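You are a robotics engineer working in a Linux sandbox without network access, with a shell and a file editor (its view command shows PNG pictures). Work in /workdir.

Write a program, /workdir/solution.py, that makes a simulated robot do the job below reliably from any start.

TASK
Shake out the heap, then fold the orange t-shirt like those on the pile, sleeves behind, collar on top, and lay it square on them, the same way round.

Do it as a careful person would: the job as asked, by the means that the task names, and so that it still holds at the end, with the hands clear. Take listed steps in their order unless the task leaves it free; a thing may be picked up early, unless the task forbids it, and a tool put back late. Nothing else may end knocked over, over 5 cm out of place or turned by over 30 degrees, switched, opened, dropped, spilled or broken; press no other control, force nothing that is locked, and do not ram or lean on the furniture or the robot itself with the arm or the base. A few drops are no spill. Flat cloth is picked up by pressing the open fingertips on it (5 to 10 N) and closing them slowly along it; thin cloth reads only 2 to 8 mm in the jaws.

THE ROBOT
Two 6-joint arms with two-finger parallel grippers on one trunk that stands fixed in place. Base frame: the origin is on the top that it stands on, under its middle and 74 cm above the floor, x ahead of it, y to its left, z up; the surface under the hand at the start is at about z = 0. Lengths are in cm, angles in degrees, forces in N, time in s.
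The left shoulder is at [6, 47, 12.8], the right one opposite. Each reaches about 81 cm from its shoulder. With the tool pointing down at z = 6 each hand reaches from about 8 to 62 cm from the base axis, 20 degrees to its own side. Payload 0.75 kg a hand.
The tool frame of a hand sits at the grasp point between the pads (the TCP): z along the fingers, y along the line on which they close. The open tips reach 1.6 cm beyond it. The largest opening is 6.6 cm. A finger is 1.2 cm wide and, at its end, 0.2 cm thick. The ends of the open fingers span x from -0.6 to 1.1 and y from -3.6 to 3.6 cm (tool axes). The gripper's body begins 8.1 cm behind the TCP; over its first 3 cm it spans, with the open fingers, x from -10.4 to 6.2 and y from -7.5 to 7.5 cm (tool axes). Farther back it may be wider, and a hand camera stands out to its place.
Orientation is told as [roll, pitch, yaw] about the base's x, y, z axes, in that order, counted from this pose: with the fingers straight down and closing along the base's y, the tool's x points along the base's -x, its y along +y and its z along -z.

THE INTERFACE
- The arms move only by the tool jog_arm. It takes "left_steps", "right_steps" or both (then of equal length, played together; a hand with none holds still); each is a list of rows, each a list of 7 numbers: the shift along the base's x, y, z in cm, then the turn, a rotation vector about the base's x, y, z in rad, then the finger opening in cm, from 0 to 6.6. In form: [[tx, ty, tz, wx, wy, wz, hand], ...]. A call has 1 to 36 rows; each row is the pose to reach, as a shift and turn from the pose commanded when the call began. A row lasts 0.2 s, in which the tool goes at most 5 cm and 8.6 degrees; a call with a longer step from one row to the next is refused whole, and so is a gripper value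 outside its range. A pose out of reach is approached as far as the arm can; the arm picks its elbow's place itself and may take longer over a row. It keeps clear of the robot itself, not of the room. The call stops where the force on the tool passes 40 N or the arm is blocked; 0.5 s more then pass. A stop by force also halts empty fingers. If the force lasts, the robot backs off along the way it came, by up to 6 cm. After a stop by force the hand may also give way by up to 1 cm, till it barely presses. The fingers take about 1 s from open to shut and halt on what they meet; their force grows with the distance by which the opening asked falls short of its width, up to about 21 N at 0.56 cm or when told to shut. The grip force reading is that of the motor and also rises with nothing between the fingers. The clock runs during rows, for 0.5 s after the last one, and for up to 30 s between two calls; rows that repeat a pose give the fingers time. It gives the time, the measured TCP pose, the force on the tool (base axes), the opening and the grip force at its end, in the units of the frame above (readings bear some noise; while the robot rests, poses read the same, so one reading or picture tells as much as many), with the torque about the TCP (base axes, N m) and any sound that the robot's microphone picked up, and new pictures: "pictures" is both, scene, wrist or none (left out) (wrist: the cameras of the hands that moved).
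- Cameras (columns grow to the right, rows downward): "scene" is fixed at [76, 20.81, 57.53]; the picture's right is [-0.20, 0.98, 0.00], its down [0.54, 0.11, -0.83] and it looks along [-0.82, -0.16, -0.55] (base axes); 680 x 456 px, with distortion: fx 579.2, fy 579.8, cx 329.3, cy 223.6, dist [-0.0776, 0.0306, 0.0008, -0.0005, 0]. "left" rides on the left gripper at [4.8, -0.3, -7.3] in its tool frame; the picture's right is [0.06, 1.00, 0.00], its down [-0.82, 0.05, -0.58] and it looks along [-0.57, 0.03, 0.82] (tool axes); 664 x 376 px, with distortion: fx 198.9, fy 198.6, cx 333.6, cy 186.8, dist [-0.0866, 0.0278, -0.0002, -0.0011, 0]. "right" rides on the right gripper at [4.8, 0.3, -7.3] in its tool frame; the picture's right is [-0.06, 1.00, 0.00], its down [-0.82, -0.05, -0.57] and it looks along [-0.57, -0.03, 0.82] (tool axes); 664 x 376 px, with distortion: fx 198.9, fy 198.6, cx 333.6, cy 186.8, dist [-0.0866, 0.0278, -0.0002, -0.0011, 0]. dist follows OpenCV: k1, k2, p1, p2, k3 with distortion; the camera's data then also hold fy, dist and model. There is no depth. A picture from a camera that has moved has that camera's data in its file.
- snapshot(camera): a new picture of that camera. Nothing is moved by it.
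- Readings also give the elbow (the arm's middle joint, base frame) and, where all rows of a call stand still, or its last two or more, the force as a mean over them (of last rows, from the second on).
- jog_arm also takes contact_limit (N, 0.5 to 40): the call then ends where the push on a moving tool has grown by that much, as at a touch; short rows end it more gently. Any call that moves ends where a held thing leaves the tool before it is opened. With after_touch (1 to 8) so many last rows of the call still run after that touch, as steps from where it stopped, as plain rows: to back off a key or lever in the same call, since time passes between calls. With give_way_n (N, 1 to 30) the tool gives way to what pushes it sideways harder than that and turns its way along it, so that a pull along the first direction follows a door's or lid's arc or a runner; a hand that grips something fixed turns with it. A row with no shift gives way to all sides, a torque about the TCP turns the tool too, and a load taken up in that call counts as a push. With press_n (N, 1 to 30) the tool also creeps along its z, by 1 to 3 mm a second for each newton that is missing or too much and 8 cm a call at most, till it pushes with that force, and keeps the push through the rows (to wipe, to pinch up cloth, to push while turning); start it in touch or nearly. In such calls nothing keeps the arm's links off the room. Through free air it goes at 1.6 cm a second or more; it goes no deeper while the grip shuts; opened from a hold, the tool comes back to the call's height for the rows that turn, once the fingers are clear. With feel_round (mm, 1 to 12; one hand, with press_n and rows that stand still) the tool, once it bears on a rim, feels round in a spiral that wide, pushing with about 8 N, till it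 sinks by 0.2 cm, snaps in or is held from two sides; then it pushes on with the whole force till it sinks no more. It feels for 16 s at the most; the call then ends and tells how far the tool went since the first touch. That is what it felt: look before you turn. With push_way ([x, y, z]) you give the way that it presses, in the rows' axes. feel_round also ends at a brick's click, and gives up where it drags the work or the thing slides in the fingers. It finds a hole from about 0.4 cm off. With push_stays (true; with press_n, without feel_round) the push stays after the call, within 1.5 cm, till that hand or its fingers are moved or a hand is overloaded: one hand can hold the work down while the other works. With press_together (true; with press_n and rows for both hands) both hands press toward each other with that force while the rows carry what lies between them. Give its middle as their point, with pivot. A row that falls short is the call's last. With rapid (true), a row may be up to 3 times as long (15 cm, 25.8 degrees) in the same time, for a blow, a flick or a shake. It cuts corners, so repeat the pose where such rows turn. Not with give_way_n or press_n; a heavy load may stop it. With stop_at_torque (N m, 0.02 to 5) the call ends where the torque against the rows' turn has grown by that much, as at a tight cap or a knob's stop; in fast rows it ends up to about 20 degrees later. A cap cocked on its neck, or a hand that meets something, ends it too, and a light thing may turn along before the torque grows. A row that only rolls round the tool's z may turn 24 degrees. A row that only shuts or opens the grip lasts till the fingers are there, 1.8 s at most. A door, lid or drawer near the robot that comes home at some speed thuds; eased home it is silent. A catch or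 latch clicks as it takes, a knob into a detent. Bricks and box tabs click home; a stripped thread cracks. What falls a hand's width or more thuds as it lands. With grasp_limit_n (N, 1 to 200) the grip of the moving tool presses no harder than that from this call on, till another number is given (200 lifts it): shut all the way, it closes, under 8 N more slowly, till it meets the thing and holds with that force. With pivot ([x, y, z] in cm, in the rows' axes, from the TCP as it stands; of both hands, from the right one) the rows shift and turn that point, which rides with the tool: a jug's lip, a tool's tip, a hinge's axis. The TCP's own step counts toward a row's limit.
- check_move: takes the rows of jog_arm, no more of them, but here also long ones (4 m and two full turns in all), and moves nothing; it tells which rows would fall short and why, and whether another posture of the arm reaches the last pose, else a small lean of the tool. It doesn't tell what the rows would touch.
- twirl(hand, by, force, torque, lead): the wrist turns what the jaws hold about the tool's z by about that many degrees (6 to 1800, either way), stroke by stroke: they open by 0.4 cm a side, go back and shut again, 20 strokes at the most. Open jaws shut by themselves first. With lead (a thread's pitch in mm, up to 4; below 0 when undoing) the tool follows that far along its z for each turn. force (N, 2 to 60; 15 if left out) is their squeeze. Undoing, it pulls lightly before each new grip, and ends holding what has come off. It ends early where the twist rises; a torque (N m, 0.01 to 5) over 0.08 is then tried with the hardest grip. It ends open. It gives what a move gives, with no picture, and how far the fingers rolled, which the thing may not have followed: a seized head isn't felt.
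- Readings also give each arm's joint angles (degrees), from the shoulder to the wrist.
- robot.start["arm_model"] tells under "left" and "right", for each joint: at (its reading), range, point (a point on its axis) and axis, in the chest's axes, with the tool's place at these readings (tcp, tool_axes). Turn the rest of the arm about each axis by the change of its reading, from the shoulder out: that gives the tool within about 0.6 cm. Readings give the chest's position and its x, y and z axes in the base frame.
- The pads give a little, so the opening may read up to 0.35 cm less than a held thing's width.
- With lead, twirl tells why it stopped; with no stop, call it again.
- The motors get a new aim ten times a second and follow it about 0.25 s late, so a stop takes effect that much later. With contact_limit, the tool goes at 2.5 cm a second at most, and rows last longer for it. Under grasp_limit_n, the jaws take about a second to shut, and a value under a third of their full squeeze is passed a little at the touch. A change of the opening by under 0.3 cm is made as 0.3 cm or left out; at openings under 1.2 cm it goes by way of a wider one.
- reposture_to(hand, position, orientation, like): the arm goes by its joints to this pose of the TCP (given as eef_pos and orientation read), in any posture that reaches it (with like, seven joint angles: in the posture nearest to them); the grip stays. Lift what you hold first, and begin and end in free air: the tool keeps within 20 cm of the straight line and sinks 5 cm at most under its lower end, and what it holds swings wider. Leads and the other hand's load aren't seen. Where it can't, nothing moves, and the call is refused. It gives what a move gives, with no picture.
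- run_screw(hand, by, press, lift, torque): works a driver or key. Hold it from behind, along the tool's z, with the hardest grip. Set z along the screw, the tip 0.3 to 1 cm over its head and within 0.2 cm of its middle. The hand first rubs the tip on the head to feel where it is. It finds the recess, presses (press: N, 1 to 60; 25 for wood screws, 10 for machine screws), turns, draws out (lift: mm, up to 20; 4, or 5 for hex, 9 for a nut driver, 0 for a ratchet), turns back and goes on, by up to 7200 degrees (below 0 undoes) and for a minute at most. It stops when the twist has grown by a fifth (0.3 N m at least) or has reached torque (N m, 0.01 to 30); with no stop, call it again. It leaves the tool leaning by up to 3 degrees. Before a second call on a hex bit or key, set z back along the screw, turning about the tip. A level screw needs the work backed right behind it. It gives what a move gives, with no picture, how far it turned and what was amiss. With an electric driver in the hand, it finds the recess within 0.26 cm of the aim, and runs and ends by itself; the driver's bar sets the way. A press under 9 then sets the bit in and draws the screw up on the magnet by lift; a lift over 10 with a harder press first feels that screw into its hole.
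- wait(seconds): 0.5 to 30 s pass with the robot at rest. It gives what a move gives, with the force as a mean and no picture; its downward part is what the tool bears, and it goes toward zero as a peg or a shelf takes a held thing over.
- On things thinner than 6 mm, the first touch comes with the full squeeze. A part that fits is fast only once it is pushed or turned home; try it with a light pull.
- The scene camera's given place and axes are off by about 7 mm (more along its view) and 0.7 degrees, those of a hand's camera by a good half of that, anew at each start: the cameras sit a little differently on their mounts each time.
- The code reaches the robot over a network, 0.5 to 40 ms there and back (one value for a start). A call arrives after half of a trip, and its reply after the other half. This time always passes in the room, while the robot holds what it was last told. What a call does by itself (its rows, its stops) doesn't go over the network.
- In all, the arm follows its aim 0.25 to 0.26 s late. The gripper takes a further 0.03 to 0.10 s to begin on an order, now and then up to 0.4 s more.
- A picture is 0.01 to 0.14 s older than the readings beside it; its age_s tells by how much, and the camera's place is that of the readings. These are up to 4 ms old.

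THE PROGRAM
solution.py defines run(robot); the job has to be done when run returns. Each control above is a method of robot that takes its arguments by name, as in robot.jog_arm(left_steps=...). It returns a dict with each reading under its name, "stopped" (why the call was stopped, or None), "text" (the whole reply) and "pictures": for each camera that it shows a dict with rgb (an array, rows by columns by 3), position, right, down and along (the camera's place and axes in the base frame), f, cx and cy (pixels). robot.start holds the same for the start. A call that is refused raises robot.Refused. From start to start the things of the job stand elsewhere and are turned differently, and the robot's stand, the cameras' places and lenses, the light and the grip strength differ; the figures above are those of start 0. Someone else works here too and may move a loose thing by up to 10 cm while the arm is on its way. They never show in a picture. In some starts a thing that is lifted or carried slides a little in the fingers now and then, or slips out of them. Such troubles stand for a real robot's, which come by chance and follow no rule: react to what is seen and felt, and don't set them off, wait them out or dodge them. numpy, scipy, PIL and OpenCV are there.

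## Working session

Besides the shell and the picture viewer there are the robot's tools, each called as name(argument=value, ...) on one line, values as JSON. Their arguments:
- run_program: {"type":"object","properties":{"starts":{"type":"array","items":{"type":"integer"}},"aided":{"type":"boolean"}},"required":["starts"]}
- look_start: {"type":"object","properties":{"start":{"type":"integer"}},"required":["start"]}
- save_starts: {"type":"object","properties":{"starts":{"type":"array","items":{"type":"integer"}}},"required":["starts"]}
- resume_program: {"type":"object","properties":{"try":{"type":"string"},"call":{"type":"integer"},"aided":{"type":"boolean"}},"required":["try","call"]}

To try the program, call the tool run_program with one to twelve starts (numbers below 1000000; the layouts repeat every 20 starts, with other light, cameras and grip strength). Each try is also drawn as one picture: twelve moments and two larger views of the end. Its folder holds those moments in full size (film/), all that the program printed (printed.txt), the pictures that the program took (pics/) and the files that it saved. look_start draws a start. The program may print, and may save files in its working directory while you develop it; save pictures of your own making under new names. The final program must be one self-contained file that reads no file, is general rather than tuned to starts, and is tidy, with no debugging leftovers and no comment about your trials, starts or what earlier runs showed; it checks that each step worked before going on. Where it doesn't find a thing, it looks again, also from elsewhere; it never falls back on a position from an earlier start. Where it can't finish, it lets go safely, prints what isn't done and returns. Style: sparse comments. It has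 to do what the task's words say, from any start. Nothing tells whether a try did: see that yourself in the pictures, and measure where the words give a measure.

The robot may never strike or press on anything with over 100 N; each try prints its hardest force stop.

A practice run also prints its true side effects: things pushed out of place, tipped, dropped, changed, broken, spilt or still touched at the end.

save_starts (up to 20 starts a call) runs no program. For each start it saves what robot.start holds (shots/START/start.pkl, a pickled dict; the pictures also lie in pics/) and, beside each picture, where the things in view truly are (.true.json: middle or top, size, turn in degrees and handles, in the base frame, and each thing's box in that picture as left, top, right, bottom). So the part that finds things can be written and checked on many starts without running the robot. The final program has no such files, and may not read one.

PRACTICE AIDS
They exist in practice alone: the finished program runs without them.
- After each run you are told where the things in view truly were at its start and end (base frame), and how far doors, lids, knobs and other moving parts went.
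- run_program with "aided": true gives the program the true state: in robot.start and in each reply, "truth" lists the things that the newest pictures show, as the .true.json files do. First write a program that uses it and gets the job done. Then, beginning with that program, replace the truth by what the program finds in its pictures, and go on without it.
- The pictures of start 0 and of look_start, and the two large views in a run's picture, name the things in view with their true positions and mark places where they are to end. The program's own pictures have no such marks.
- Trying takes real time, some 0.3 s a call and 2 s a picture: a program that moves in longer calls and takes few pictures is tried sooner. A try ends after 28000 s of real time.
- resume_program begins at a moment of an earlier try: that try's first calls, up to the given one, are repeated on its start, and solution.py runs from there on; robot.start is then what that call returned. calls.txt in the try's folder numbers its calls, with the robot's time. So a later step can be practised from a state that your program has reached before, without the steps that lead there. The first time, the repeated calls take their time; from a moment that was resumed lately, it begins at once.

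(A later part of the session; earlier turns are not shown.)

View /workdir/runs/071_start112/film.png

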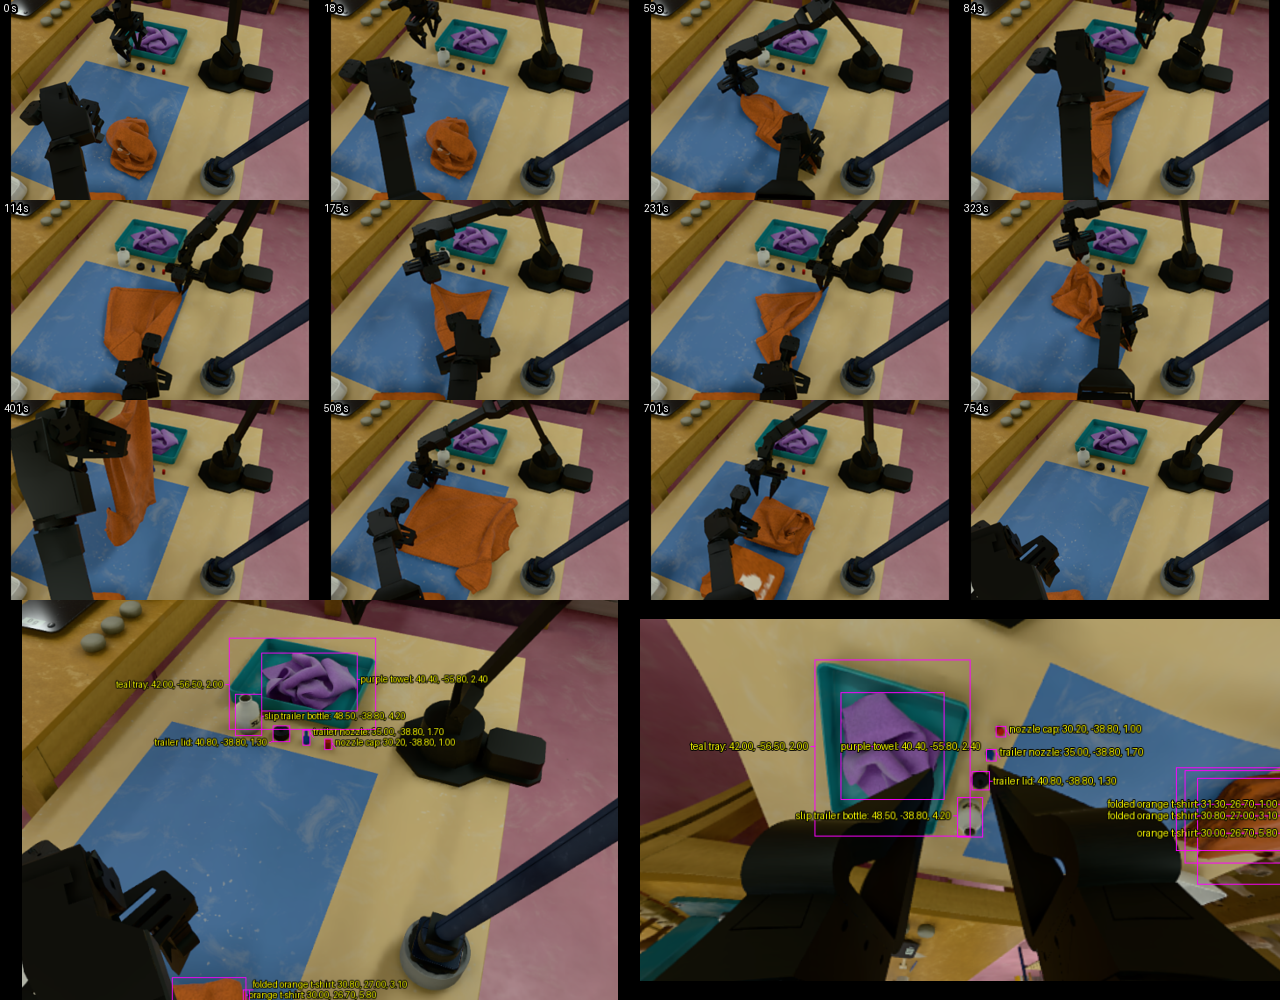

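View /workdir/runs/071_start117/film.png

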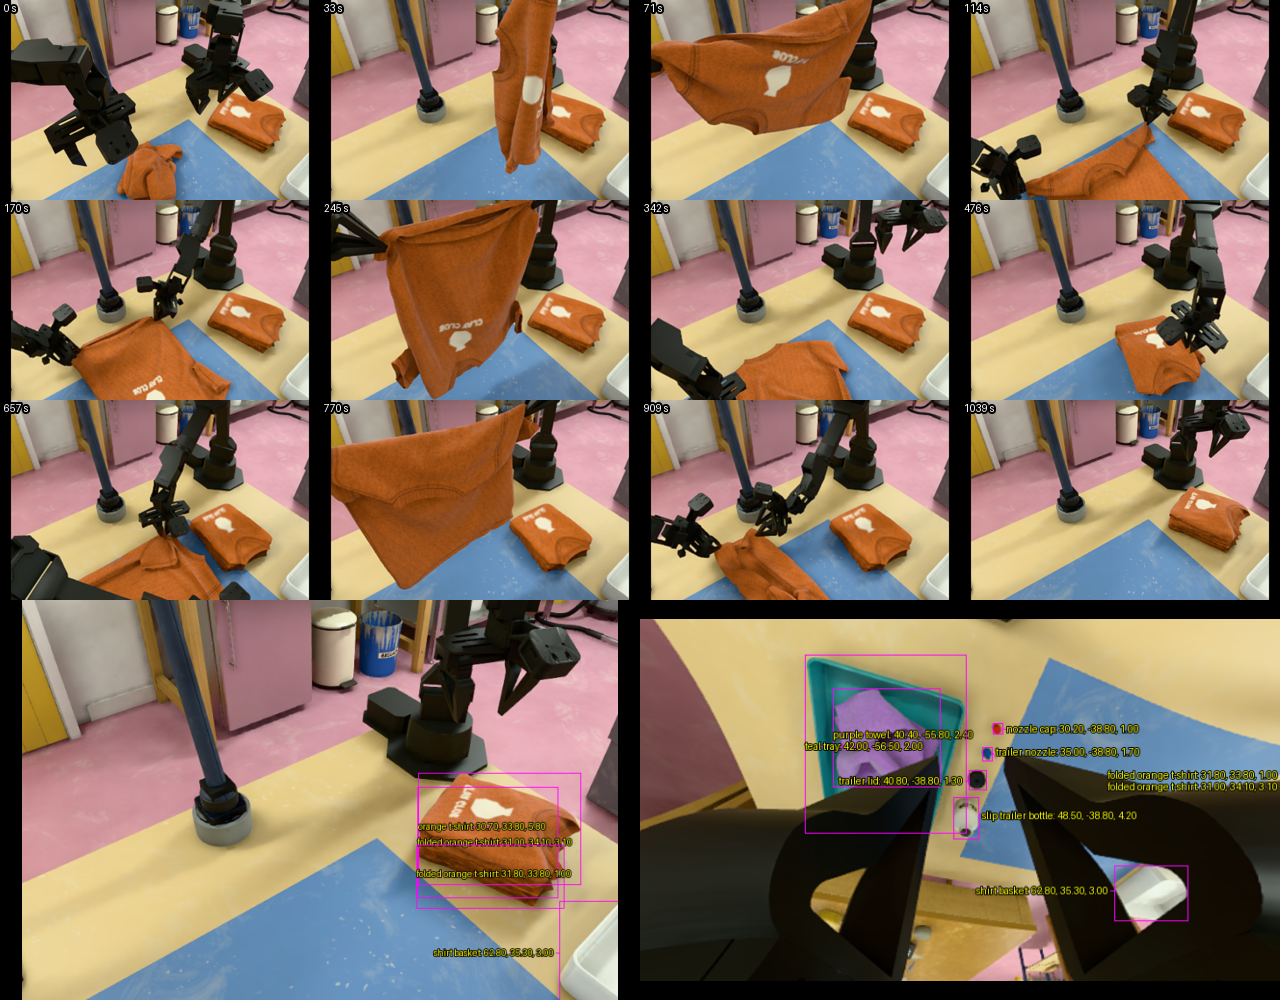

